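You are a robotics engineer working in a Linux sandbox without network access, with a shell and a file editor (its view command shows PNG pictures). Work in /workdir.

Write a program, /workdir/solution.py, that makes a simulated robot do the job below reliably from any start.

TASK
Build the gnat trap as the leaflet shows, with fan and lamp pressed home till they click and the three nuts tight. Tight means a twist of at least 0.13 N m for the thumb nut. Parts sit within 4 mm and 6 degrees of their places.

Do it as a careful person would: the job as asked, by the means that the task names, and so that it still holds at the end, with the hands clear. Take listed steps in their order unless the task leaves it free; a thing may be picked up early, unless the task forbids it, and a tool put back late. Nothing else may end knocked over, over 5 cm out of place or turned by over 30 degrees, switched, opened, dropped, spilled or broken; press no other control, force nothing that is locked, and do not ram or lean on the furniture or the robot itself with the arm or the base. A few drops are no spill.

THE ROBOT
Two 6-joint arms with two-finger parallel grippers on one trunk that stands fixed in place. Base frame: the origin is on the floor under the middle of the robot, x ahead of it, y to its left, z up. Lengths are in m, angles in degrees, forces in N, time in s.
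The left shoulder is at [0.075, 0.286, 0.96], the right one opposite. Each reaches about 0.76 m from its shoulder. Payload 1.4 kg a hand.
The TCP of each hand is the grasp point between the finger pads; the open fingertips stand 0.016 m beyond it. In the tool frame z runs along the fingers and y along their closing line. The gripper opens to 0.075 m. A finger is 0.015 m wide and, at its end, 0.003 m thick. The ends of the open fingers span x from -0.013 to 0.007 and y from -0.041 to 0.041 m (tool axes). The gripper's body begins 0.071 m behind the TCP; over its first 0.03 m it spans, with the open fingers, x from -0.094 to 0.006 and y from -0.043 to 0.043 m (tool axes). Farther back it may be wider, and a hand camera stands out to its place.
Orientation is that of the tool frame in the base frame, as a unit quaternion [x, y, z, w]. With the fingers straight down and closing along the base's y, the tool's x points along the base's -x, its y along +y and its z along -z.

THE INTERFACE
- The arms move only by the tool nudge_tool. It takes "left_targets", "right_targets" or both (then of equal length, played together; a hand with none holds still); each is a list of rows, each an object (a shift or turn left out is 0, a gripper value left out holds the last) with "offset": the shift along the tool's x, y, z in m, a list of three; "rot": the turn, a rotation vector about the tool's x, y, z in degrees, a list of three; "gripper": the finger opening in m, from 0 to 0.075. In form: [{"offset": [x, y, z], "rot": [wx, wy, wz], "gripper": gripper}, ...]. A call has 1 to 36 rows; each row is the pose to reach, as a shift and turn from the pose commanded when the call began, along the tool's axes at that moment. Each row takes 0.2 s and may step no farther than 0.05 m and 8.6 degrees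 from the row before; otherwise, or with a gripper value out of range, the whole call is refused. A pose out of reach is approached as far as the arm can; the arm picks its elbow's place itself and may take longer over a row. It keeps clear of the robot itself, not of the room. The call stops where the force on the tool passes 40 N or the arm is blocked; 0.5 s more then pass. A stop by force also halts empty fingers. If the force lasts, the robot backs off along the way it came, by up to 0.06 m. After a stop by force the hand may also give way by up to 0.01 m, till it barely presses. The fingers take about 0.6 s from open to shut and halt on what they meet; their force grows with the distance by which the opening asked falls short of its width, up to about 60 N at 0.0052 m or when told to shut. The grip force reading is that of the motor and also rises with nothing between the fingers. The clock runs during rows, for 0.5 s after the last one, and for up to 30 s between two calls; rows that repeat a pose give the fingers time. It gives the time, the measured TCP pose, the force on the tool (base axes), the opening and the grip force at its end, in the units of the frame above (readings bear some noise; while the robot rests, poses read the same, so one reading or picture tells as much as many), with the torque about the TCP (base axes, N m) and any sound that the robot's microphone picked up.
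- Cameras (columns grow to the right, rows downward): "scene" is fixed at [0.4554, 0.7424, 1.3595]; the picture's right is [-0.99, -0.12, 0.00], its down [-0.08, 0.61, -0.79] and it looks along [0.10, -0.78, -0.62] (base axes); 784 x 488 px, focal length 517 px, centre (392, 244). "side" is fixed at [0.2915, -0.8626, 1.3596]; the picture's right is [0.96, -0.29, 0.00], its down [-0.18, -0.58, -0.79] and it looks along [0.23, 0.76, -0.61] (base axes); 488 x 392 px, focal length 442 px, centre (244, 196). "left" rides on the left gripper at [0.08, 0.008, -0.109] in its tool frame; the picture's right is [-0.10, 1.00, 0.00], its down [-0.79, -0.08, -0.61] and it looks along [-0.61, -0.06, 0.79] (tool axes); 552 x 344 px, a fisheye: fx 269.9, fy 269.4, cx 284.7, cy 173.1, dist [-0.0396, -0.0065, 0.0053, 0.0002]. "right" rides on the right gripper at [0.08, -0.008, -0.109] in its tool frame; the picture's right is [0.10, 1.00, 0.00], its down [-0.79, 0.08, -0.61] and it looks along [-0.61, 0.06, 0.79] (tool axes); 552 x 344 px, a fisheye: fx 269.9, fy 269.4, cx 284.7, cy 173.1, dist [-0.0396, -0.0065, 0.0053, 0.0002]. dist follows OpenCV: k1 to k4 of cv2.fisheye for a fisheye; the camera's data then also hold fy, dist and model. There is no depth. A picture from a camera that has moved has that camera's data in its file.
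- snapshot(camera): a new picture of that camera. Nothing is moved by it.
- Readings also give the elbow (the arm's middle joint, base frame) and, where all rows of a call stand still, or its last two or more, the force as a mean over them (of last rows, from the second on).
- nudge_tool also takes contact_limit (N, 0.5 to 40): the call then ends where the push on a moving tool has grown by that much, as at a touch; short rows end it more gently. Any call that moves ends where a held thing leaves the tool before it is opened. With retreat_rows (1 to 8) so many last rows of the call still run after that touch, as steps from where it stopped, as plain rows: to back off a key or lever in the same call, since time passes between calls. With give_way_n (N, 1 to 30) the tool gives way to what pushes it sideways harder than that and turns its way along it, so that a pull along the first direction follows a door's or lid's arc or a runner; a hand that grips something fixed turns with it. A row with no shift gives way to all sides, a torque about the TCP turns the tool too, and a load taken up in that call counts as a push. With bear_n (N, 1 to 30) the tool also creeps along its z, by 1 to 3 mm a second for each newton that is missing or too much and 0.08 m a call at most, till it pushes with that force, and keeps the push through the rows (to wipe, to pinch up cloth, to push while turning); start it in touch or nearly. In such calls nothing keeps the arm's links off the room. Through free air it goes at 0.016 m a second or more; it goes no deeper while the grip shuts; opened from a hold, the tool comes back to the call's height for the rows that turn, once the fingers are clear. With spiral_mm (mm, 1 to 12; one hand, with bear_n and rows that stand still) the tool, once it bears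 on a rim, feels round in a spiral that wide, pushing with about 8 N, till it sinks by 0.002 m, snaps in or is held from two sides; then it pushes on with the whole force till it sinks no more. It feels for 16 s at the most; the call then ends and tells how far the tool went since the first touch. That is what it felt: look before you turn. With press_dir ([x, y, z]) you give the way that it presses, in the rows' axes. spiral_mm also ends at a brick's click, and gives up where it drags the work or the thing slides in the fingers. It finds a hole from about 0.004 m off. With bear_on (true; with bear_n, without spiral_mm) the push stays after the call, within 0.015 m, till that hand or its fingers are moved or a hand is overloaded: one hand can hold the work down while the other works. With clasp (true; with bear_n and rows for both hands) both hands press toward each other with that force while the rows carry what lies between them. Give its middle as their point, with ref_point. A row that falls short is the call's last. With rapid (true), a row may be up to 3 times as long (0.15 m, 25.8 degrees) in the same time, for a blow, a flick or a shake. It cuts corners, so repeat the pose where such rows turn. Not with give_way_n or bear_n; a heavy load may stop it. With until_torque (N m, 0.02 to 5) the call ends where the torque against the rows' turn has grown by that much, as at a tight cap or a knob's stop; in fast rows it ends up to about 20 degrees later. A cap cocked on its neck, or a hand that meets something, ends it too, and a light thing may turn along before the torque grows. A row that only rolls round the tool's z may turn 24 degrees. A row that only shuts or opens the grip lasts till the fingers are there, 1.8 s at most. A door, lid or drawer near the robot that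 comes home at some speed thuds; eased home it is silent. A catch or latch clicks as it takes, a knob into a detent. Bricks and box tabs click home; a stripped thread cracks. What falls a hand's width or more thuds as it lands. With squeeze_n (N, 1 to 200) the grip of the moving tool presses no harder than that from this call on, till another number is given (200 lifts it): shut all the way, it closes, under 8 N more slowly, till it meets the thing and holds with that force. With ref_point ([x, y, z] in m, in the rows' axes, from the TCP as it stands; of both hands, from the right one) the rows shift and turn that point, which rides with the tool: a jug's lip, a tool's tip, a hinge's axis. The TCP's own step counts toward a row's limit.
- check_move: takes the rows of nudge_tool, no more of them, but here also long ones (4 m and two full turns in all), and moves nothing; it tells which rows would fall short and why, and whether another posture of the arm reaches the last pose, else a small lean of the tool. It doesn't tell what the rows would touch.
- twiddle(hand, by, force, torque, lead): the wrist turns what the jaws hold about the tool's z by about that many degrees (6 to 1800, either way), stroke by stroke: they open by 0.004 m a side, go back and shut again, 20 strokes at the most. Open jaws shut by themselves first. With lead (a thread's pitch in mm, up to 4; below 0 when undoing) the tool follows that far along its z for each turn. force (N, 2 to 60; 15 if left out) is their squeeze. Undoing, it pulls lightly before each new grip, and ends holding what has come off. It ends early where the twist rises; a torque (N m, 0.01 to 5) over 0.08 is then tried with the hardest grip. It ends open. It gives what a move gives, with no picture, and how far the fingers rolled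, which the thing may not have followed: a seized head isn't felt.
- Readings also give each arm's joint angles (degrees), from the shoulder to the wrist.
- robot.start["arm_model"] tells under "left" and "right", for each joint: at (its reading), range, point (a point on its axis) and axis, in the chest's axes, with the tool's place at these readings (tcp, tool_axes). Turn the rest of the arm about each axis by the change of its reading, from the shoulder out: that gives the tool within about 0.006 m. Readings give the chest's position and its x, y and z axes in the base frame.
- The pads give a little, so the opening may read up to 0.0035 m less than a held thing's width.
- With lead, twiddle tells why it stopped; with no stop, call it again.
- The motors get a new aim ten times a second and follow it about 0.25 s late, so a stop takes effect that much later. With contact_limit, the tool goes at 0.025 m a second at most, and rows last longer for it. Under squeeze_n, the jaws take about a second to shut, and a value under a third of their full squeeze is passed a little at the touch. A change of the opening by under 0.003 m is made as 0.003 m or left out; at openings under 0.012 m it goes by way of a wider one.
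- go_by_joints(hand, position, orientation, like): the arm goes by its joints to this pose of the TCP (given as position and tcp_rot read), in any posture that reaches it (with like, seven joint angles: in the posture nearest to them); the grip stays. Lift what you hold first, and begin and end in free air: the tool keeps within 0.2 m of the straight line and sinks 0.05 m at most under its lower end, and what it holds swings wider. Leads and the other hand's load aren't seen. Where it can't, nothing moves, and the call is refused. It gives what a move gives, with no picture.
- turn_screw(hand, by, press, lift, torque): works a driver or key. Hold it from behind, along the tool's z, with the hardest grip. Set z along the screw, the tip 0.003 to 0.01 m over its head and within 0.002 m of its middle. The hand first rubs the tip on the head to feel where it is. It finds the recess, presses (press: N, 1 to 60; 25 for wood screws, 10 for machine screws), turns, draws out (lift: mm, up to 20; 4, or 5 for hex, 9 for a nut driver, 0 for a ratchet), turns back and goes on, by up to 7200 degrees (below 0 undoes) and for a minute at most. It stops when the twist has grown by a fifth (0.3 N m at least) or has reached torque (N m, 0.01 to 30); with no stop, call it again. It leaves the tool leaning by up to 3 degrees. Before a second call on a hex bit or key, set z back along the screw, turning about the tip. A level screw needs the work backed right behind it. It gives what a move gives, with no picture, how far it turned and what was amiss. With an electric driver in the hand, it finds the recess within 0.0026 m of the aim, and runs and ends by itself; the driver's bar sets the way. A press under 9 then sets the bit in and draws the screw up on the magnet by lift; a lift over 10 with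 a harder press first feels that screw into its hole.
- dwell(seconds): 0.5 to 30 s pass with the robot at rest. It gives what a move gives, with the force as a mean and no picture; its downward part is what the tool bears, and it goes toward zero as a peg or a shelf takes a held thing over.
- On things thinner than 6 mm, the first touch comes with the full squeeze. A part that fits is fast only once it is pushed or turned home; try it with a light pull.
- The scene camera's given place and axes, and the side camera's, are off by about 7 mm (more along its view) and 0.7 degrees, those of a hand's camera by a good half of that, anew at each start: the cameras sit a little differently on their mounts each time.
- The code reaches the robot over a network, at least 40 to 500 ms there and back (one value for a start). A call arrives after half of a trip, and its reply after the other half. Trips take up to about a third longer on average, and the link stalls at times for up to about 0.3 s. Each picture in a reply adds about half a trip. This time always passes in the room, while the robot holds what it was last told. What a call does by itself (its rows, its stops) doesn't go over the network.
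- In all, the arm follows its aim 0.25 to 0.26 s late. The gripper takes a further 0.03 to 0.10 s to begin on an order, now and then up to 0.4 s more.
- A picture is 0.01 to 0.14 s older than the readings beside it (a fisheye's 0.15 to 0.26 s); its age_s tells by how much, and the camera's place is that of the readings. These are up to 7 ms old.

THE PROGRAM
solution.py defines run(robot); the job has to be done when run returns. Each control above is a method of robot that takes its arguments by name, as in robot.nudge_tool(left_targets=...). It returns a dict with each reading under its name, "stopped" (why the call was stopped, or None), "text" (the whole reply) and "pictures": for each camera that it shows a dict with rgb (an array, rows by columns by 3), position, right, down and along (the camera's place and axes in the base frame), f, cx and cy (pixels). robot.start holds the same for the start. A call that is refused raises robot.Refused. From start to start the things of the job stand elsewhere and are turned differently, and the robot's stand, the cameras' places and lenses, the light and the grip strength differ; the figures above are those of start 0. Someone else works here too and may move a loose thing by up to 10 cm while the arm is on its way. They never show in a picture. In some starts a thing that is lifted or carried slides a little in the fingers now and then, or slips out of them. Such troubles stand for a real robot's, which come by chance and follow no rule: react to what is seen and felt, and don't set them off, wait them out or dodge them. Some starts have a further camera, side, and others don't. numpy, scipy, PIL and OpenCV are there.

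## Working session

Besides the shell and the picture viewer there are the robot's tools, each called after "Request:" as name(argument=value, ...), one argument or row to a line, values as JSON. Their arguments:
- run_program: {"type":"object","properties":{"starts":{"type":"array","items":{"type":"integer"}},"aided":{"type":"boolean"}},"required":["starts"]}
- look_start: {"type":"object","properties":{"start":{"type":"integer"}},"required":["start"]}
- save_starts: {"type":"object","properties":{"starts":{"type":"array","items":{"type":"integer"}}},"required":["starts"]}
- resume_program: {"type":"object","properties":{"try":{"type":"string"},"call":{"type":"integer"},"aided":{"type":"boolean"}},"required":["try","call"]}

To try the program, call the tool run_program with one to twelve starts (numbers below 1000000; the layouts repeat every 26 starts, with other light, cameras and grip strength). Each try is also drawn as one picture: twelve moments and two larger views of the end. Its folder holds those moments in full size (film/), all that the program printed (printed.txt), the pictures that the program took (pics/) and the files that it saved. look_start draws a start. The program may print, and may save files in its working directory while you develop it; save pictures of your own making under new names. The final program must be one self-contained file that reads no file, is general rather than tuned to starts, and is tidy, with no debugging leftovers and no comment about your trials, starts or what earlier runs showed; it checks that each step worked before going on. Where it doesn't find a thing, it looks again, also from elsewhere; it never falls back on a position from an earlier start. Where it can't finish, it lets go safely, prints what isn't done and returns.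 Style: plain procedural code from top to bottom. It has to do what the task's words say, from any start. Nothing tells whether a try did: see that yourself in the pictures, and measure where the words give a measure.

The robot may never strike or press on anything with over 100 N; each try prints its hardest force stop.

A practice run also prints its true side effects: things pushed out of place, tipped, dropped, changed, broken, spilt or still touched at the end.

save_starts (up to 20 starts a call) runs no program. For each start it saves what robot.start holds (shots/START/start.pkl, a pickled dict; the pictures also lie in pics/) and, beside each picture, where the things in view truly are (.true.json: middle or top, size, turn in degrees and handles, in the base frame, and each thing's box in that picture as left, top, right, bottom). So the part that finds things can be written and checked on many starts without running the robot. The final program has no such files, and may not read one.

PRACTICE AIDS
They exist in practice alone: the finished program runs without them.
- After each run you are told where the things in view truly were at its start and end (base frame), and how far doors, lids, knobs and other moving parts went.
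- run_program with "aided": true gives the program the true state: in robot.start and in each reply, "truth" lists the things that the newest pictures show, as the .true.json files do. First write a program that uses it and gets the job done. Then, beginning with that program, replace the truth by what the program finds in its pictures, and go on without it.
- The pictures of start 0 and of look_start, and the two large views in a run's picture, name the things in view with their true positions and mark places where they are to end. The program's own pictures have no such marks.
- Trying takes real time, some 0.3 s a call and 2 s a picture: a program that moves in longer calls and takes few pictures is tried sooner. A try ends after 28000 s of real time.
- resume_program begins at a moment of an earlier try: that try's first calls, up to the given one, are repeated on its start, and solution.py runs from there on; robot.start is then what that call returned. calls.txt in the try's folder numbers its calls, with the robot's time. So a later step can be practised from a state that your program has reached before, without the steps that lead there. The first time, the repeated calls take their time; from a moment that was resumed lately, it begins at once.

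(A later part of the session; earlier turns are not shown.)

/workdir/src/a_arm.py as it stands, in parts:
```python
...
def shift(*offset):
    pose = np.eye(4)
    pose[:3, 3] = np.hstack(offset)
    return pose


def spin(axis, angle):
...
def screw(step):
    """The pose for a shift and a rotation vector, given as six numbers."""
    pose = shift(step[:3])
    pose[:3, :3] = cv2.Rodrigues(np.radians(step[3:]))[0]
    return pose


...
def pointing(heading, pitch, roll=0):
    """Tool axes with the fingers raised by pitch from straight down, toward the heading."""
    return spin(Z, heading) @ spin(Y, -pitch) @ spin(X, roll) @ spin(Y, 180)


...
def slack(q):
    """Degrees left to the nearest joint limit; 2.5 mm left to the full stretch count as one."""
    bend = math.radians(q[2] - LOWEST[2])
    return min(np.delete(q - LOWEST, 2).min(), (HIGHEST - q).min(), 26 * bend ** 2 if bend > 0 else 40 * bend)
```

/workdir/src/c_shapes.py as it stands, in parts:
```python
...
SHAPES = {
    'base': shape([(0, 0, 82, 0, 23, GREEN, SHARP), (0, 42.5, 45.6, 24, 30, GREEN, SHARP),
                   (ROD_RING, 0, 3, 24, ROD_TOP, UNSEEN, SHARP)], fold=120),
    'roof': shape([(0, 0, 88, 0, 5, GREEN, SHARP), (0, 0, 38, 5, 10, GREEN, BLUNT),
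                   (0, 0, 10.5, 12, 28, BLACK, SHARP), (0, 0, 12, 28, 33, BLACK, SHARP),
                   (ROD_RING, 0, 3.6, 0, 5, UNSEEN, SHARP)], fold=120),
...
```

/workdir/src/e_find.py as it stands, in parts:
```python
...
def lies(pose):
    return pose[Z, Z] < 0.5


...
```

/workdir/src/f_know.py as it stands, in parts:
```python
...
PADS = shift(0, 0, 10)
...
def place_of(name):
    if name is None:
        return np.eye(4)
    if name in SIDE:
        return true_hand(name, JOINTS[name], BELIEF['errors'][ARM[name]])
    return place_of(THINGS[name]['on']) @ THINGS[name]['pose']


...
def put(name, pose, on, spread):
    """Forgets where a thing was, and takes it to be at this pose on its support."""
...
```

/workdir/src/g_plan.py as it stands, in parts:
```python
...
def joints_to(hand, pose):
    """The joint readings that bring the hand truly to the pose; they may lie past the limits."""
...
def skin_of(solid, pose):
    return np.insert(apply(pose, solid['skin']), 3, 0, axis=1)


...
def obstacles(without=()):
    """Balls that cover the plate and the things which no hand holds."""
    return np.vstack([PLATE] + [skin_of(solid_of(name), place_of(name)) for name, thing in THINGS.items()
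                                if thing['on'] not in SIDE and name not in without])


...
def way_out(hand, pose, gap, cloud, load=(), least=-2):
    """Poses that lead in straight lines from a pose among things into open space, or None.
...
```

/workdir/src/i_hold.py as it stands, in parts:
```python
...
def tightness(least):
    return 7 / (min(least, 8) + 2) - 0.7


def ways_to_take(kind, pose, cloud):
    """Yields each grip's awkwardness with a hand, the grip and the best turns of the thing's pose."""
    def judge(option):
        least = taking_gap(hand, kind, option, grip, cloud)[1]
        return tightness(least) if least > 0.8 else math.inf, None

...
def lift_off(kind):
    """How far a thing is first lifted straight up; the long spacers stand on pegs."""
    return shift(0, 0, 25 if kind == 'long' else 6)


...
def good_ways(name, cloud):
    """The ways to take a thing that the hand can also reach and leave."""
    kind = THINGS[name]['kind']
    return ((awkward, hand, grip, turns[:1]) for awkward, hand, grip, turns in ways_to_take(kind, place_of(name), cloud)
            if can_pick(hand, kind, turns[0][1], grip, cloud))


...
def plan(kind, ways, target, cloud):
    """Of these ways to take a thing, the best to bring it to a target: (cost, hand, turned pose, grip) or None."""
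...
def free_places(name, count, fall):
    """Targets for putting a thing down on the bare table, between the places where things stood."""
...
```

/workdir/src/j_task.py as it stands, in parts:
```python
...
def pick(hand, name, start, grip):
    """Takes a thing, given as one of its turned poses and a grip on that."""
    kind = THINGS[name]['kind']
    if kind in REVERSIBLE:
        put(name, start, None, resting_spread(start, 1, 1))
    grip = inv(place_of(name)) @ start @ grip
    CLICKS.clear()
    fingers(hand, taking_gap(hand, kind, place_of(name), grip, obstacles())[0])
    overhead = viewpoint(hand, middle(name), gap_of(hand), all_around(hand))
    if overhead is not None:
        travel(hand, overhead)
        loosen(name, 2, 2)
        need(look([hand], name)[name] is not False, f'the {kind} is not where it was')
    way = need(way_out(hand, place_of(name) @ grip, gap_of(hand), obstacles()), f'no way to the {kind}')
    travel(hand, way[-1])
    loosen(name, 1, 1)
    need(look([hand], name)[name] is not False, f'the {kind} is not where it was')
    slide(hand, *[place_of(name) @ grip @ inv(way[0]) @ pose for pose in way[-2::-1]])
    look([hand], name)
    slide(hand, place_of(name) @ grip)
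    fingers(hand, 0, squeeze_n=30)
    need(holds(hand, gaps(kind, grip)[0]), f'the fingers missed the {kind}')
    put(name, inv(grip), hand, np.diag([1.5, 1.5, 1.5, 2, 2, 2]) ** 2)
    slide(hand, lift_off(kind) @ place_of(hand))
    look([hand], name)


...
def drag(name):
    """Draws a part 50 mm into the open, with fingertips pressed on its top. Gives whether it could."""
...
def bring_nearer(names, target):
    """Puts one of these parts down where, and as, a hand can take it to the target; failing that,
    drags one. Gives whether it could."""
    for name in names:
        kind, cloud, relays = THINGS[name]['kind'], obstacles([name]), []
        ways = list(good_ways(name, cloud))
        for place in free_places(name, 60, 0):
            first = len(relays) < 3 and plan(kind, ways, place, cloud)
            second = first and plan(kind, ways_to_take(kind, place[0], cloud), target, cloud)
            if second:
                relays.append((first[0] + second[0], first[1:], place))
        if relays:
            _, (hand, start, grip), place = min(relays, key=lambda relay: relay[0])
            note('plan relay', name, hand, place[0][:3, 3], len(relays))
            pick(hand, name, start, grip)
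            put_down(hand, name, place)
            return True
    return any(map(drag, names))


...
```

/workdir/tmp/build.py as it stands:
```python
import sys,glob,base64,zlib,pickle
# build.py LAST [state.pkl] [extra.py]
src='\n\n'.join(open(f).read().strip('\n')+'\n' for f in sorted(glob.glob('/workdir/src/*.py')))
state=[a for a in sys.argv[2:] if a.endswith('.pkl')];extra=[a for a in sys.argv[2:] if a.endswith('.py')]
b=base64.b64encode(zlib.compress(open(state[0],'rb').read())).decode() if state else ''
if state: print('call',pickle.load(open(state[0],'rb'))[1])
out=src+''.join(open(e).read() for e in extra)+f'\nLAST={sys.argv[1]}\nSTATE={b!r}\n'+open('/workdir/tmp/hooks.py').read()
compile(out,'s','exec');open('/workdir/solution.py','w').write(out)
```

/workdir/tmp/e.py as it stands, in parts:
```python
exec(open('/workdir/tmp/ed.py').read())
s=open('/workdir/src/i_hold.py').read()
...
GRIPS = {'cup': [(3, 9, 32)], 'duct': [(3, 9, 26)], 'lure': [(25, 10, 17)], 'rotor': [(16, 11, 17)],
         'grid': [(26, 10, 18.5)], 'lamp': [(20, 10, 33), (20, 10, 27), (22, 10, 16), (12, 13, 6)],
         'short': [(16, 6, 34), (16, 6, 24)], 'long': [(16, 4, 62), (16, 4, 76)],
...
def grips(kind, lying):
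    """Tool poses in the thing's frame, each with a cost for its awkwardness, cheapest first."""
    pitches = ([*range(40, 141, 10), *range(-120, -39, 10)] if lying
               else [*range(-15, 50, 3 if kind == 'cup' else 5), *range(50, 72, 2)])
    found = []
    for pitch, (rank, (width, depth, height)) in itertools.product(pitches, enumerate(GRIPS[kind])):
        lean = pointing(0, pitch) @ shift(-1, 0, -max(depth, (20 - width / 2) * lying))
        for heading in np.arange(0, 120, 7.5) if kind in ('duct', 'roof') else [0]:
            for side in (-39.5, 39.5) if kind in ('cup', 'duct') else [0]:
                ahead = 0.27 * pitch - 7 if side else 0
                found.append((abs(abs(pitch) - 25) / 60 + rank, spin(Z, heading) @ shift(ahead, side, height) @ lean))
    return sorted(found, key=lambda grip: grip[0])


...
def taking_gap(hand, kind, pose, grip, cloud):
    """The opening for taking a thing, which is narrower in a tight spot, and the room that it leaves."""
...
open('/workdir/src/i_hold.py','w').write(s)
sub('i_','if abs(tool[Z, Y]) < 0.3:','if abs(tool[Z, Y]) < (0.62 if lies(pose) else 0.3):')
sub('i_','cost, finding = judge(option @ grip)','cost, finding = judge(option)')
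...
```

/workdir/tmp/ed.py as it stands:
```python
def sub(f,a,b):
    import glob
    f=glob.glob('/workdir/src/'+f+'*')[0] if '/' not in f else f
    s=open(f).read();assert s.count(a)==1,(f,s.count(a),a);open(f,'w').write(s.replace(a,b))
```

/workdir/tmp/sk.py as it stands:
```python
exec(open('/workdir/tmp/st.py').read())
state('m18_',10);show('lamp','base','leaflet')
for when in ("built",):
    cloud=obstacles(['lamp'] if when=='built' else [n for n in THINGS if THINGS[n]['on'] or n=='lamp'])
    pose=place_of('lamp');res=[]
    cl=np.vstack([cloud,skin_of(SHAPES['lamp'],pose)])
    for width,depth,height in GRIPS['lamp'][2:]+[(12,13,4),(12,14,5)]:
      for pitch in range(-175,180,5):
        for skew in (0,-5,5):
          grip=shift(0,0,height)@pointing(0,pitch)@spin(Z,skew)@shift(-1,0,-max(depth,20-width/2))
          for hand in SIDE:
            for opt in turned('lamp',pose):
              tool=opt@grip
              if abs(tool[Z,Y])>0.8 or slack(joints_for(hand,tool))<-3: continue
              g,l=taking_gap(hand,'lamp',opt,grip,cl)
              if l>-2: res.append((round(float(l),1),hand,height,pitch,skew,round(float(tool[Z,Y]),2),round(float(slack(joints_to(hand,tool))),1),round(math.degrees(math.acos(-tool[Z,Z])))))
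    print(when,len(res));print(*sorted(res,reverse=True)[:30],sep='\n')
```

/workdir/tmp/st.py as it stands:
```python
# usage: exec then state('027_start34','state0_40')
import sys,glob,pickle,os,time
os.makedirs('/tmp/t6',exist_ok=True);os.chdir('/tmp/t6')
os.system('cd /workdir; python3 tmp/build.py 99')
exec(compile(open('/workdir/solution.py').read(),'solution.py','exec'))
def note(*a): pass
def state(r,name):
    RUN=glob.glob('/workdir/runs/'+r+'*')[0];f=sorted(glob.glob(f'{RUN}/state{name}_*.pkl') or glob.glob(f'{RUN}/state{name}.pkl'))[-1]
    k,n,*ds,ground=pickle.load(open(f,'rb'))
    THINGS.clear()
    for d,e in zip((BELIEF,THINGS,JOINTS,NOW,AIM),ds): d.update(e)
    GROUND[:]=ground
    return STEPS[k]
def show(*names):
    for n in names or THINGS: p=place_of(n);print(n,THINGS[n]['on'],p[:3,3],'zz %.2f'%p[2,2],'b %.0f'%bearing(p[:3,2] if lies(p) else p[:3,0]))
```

```bash
cd /workdir; cat tmp/ed.py; cat > tmp/e1.py <<'EOF'
exec(open('/workdir/tmp/ed.py').read())
sub('i_',"(22, 10, 16), (12, 13, 6)],","(22, 10, 16), (12, 13, 5)],")
sub('i_',"""    pitches = ([*range(40, 141, 10), *range(-120, -39, 10)] if lying""","""    pitches = ([*range(40, 151, 10), *range(-130, -39, 10)] if lying""")
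sub('i_',"""        lean = pointing(0, pitch) @ shift(-1, 0, -max(depth, (20 - width / 2) * lying))
        for heading in np.arange(0, 120, 7.5) if kind in ('duct', 'roof') else [0]:
            for side in (-39.5, 39.5) if kind in ('cup', 'duct') else [0]:
                ahead = 0.27 * pitch - 7 if side else 0
                found.append((abs(abs(pitch) - 25) / 60 + rank, spin(Z, heading) @ shift(ahead, side, height) @ lean))
""","""        for heading, side, skew in itertools.product(np.arange(0, 120, 7.5) if kind in ('duct', 'roof') else [0],
                                                     (-39.5, 39.5) if kind in ('cup', 'duct') else [0],
                                                     (0, -12, 12) if rank > 2 else [0]):
            spot = spin(Z, heading) @ shift(0.27 * pitch - 7 if side else 0, side, height)
            lean = pointing(0, pitch) @ spin(Z, skew) @ shift(-1, 0, -max(depth, (20 - width / 2) * lying))
            found.append((abs(abs(pitch) - 25) / 60 + rank + abs(skew) / 12, spot @ lean))
""")
sub('i_',"(0.62 if lies(pose) else 0.3)","(0.7 if lies(pose) else 0.3)")
sub('j_',"""    put(name, inv(grip), hand, np.diag([1.5, 1.5, 1.5, 2, 2, 2]) ** 2)
""","""    # The pads turn the thing square to them.
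    square = screw(np.r_[0, 0, 0, np.degrees(np.cross(grip[Z, :3], grip[Z, :3] * [1, 0, 1]))])
    put(name, PADS @ square @ inv(grip @ PADS), hand, np.diag([1.5, 1.5, 1.5, 2, 2, 2]) ** 2)
""")
sub('j_',"""    return any(map(drag, names))""","""    return any(drag(name) for name in names if not lies(place_of(name)))""")
EOF
python3 tmp/e1.py; python3 tmp/build.py 99; (timeout 500 python3 tmp/mock.py 18 10 > tmp/m1.txt 2>&1 &  timeout 500 python3 tmp/mock.py 7 19 > tmp/m2.txt 2>&1; wait); cat tmp/m1.txt tmp/m2.txt; ls tmp/s0
```

```text
def sub(f,a,b):
    import glob
    f=glob.glob('/workdir/src/'+f+'*')[0] if '/' not in f else f
    s=open(f).read();assert s.count(a)==1,(f,s.count(a),a);open(f,'w').write(s.replace(a,b))
18 calls 176 t 438 cpu 64 cup L 60 1.7|lure L 25 1.1|short 17 L 60 1.5|short 19 R 60 1.2|short 18 R 60 1.8|duct L 58 2.0|rotor L 30 1.2|grid L 30 1.5
 174 TROUBLE no hand can reach the lamp 1761
10 calls 578 t 1461 cpu 80 cup L 60 1.6|lure L 30 1.4|short 1 L 60 1.2|short 3 R 60 1.0|short 2 R 60 1.2|duct L 58 1.7|rotor L 30 1.2|grid R 40 1.6|relay lamp L [409.5 59.9 11. ] 3|lamp L 70 1.6|long 2 L 50 0.8|long 3 R 40 0.6|long 1 R 40 0.6|roof R 45 0.8|nut 2 R 54 1.5|turn nut 2 L 55 25.0 -70.0|nut 3 R 35 0.8|turn nut 3 L 35 15.0 -85.0|nut 1 R 35 0.9|turn nut 1 R 55 75.0 -25.0
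7 calls 575 t 1422 cpu 109 cup L 60 1.5|lure R 30 1.2|short 3 R 60 1.5|short 1 R 60 1.0|short 2 R 15 1.3|duct L 30 1.4|rotor R 25 0.9|grid L 25 1.2|relay lamp L [528.6 145.7 11. ] 3|lamp L 90 1.8|long 2 R 35 0.6|long 1 R 25 0.4|long 3 R 25 0.4|roof R 25 0.7|nut 3 R 30 0.9|turn nut 3 R 40 75.0 -25.0|nut 2 R 15 0.7|turn nut 2 L 35 -5.0 -105.0|nut 1 R 50 1.6|turn nut 1 R 35 40.0 -60.0
19 calls 557 t 1367 cpu 137 cup L 60 1.6|lure L 25 1.2|short 14 R 60 1.5|short 15 R 60 1.1|short 13 R 70 1.8|duct L 30 1.2|rotor L 25 0.9|grid L 25 1.2|lamp R 70 1.4|long 17 R 40 0.6|long 18 R 25 0.4|long 16 R 25 0.4|roof R 25 0.5|nut 9 R 30 0.8|turn nut 9 R 50 75.0 -25.0|nut 12 R 20 0.6|turn nut 12 L 35 -5.0 -105.0|nut 11 R 20 0.6|turn nut 11 R 35 50.0 -50.0
0.pkl
1.pkl
10.pkl
11.pkl
12.pkl
13.pkl
14.pkl
15.pkl
16.pkl
17.pkl
18.pkl
19.pkl
2.pkl
20.pkl
21.pkl
22.pkl
23.pkl
3.pkl
31.pkl
32.pkl
33.pkl
34.pkl
35.pkl
36.pkl
37.pkl
38.pkl
39.pkl
4.pkl
40.pkl
41.pkl
42.pkl
5.pkl
6.pkl
7.pkl
8.pkl
9.pkl
```

```bash
cd /workdir; cat > tmp/sk2.py <<'EOF'
exec(open('/workdir/tmp/st.py').read())
state('m18_',10);show('lamp','base','leaflet')
cloud=obstacles(['lamp']);pose=place_of('lamp')
W=list(ways_to_take('lamp',pose,cloud));print(len(W))
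for aw,hand,grip,turns in W:
    for c,p,_ in turns:
        around=np.vstack([cloud,skin_of(SHAPES['lamp'],p)]);g=taking_gap(hand,'lamp',p,grip,around)
        print(round(aw,2),hand,round(c,2),g,[bool(way_out(hand,p@grip,g[0],around,(),l)) for l in (1,-.5,-2)],[bool(way_out(hand,lift_off('lamp')@p@grip,12,cloud,[(SHAPES['lamp'],inv(grip))],l)) for l in (1,-.5,-2)],slack(joints_to(hand,p@grip)))
G=list(good_ways('lamp',cloud));print(len(G))
n=0
for place in free_places('lamp',60,0):
    n+=bool(plan('lamp',G,place,cloud))
print(n)
EOF
time python3 tmp/sk2.py
```

```text
lamp None [758.  125.8   8.4] zz 0.01 b -52
base None [581.7  82.4  -1.7] zz 1.00 b -3
leaflet None [837.6  -0.7   0. ] zz 0.86 b -4
0
0
0
real	0m1.436s
user	0m1.544s
sys	0m0.072s
```

```bash
cd /workdir; sed -i 's/for pitch in range(-175,180,5)/for pitch in [*range(-160,-100,5),*range(120,175,5)]/; s/for skew in (0,-5,5)/for skew in range(-30,31,5)/; s/GRIPS\[.lamp.\]\[2:\]+\[(12,13,4),(12,14,5)\]/[(12,13,4),(12,13,5),(12,15,5)]/' tmp/sk.py; time python3 tmp/sk.py
```

```text
lamp None [758.  125.8   8.4] zz 0.01 b -52
base None [581.7  82.4  -1.7] zz 1.00 b -3
leaflet None [837.6  -0.7   0. ] zz 0.86 b -4
built 22
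(0.5, 'left', 5, -120, 20, -0.71, 2.4, 47)
(0.4, 'left', 5, -120, 15, -0.69, 3.3, 47)
(0.4, 'left', 5, -120, 10, -0.67, 1.8, 47)
(0.3, 'left', 5, -120, 25, -0.72, 1.6, 47)
(-0.0, 'left', 5, 140, 0, 0.5, 1.5, 57)
(-0.1, 'left', 5, 140, 0, 0.5, 1.1, 57)
(-0.1, 'left', 4, 140, 0, 0.5, 1.4, 57)
(-0.4, 'left', 4, -115, 10, -0.66, 0.6, 45)
(-0.5, 'left', 5, -125, 20, -0.73, 4.4, 50)
(-0.6, 'left', 5, -115, 10, -0.66, 0.6, 45)
(-0.7, 'left', 5, -120, 30, -0.73, 0.6, 47)
(-0.8, 'left', 5, -115, 10, -0.66, 0.5, 45)
(-0.9, 'left', 5, 145, 15, 0.57, 2.6, 59)
(-1.0, 'left', 4, -120, 30, -0.73, 0.6, 47)
(-1.1, 'left', 5, -125, 15, -0.61, 0.5, 46)
(-1.2, 'left', 4, -125, 15, -0.61, 0.5, 46)
(-1.3, 'left', 5, -115, 15, -0.68, 0.4, 45)
(-1.3, 'left', 4, -115, 15, -0.68, 0.5, 45)
(-1.4, 'left', 5, 140, -5, 0.44, 0.7, 57)
(-2.0, 'left', 5, 140, -5, 0.44, 0.4, 57)
(-2.0, 'left', 5, -120, 30, -0.73, 0.3, 47)
(-2.0, 'left', 4, 140, -5, 0.44, 0.7, 57)
real	0m8.272s
user	0m8.394s
sys	0m0.064s
```

```bash
cd /workdir; cat > tmp/e1.py <<'EOF'
exec(open('/workdir/tmp/ed.py').read())
sub('i_',"return tightness(least) if least > 0.8 else math.inf, None","return tightness(least) if least > (0 if awkward > 3 else 0.8) else math.inf, None")
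sub('i_',"(0, -12, 12) if rank > 2","(0, -15, 15) if rank > 2")
sub('i_',"abs(skew) / 12","abs(skew) / 15")
EOF
python3 tmp/e1.py; time python3 tmp/sk2.py
```

```text
lamp None [758.  125.8   8.4] zz 0.01 b -52
base None [581.7  82.4  -1.7] zz 1.00 b -3
leaflet None [837.6  -0.7   0. ] zz 0.86 b -4
0
0
0
real	0m1.793s
user	0m1.910s
sys	0m0.080s
```

```bash
cd /workdir; cat > tmp/e1.py <<'EOF'
exec(open('/workdir/tmp/ed.py').read())
sub('i_',"return tightness(least) if least > (0 if awkward > 3 else 0.8) else math.inf, None","return tightness(least) if least > 0.8 else math.inf, None")
sub('i_',"(22, 10, 16), (12, 13, 5)],","(22, 10, 16), (12, 13, 6)],")
sub('i_',"""        for heading, side, skew in itertools.product(np.arange(0, 120, 7.5) if kind in ('duct', 'roof') else [0],
                                                     (-39.5, 39.5) if kind in ('cup', 'duct') else [0],
                                                     (0, -15, 15) if rank > 2 else [0]):
            spot = spin(Z, heading) @ shift(0.27 * pitch - 7 if side else 0, side, height)
            lean = pointing(0, pitch) @ spin(Z, skew) @ shift(-1, 0, -max(depth, (20 - width / 2) * lying))
            found.append((abs(abs(pitch) - 25) / 60 + rank + abs(skew) / 15, spot @ lean))
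""","""        lean = pointing(0, pitch) @ shift(-1, 0, -max(depth, (20 - width / 2) * lying))
        for heading in np.arange(0, 120, 7.5) if kind in ('duct', 'roof') else [0]:
            for side in (-39.5, 39.5) if kind in ('cup', 'duct') else [0]:
                ahead = 0.27 * pitch - 7 if side else 0
                found.append((abs(abs(pitch) - 25) / 60 + rank, spin(Z, heading) @ shift(ahead, side, height) @ lean))
""")
sub('i_',"(0.7 if lies(pose) else 0.3)","(0.62 if lies(pose) else 0.3)")
sub('j_',"""    # The pads turn the thing square to them.
    square = screw(np.r_[0, 0, 0, np.degrees(np.cross(grip[Z, :3], grip[Z, :3] * [1, 0, 1]))])
    put(name, PADS @ square @ inv(grip @ PADS), hand, np.diag([1.5, 1.5, 1.5, 2, 2, 2]) ** 2)
""","""    put(name, inv(grip), hand, np.diag([1.5, 1.5, 1.5, 2, 2, 2]) ** 2)
""")
EOF
python3 tmp/e1.py; python3 tmp/build.py 99; (timeout 560 python3 tmp/mock.py 10 37 9 > tmp/m1.txt 2>&1 &  timeout 560 python3 tmp/mock.py 7 17 36 > tmp/m2.txt 2>&1; wait); cat tmp/m1.txt tmp/m2.txt
```

```text
10 calls 578 t 1461 cpu 83 cup L 60 1.6|lure L 30 1.4|short 1 L 60 1.2|short 3 R 60 1.0|short 2 R 60 1.2|duct L 58 1.7|rotor L 30 1.2|grid R 40 1.6|relay lamp L [409.5 59.9 11. ] 3|lamp L 70 1.6|long 2 L 50 0.8|long 3 R 40 0.6|long 1 R 40 0.6|roof R 45 0.8|nut 2 R 54 1.5|turn nut 2 L 55 25.0 -70.0|nut 3 R 35 0.8|turn nut 3 L 35 15.0 -85.0|nut 1 R 35 0.9|turn nut 1 R 55 75.0 -25.0
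37 calls 587 t 1484 cpu 112 press nut 13 R 52|cup L 60 1.5|lure R 25 1.1|short 19 R 60 1.4|short 17 R 60 1.0|short 18 R 60 1.6|duct L 58 1.7|rotor L 54 1.8|press grid L 67|grid L 54 2.1|lamp L 100 2.2|long 15 R 50 0.8|long 14 R 35 0.6|long 16 R 30 0.5|roof R 45 0.8|nut 11 R 45 1.1|turn nut 11 R 55 70.0 -20.0|nut 12 R 30 0.8|turn nut 12 R 45 80.0 -20.0|nut 13 R 52 1.9|turn nut 13 R 35 60.0 -40.0
9 calls 66 t 168 cpu 15 cup L 60 1.6|lure R 30 1.2|short 1 R 60 1.5
  64 TROUBLE no hand can reach the short 1758
7 calls 575 t 1422 cpu 112 cup L 60 1.5|lure R 30 1.2|short 3 R 60 1.5|short 1 R 60 1.0|short 2 R 15 1.3|duct L 30 1.4|rotor R 25 0.9|grid L 25 1.2|relay lamp L [528.6 145.7 11. ] 3|lamp L 90 1.8|long 2 R 35 0.6|long 1 R 25 0.4|long 3 R 25 0.4|roof R 25 0.7|nut 3 R 30 0.9|turn nut 3 R 40 75.0 -25.0|nut 2 R 15 0.7|turn nut 2 L 35 -5.0 -105.0|nut 1 R 50 1.6|turn nut 1 R 35 40.0 -60.0
17 calls 565 t 1396 cpu 109 cup L 60 1.6|lure L 25 1.2|short 18 R 60 1.7|short 12 R 60 1.3|short 14 R 50 3.3|duct L 30 1.6|rotor L 25 0.8|grid L 25 1.2|lamp R 70 2.0|long 15 R 45 0.7|long 17 R 35 0.6|long 16 R 25 0.4|roof R 30 0.7|nut 11 R 40 1.1|turn nut 11 R 55 77.5 -22.5|nut 13 R 30 0.8|turn nut 13 L 35 5.0 -95.0|nut 9 R 20 0.7|turn nut 9 R 35 60.0 -40.0
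36 calls 578 t 1436 cpu 140 cup L 60 1.6|lure L 30 1.4|short 18 L 60 1.2|short 17 R 60 1.0|short 19 R 60 1.2|duct L 58 1.7|rotor R 40 1.2|grid R 40 1.6|relay lamp R [ 435.6 -163.1 11. ] 3|lamp R 70 1.2|long 14 L 50 0.8|long 16 R 40 0.7|long 15 R 40 0.6|roof R 45 0.7|nut 12 R 54 1.8|turn nut 12 L 55 20.0 -70.0|nut 13 R 35 0.9|turn nut 13 L 35 15.0 -85.0|nut 11 R 35 0.9|turn nut 11 R 55 77.5 -22.5
```

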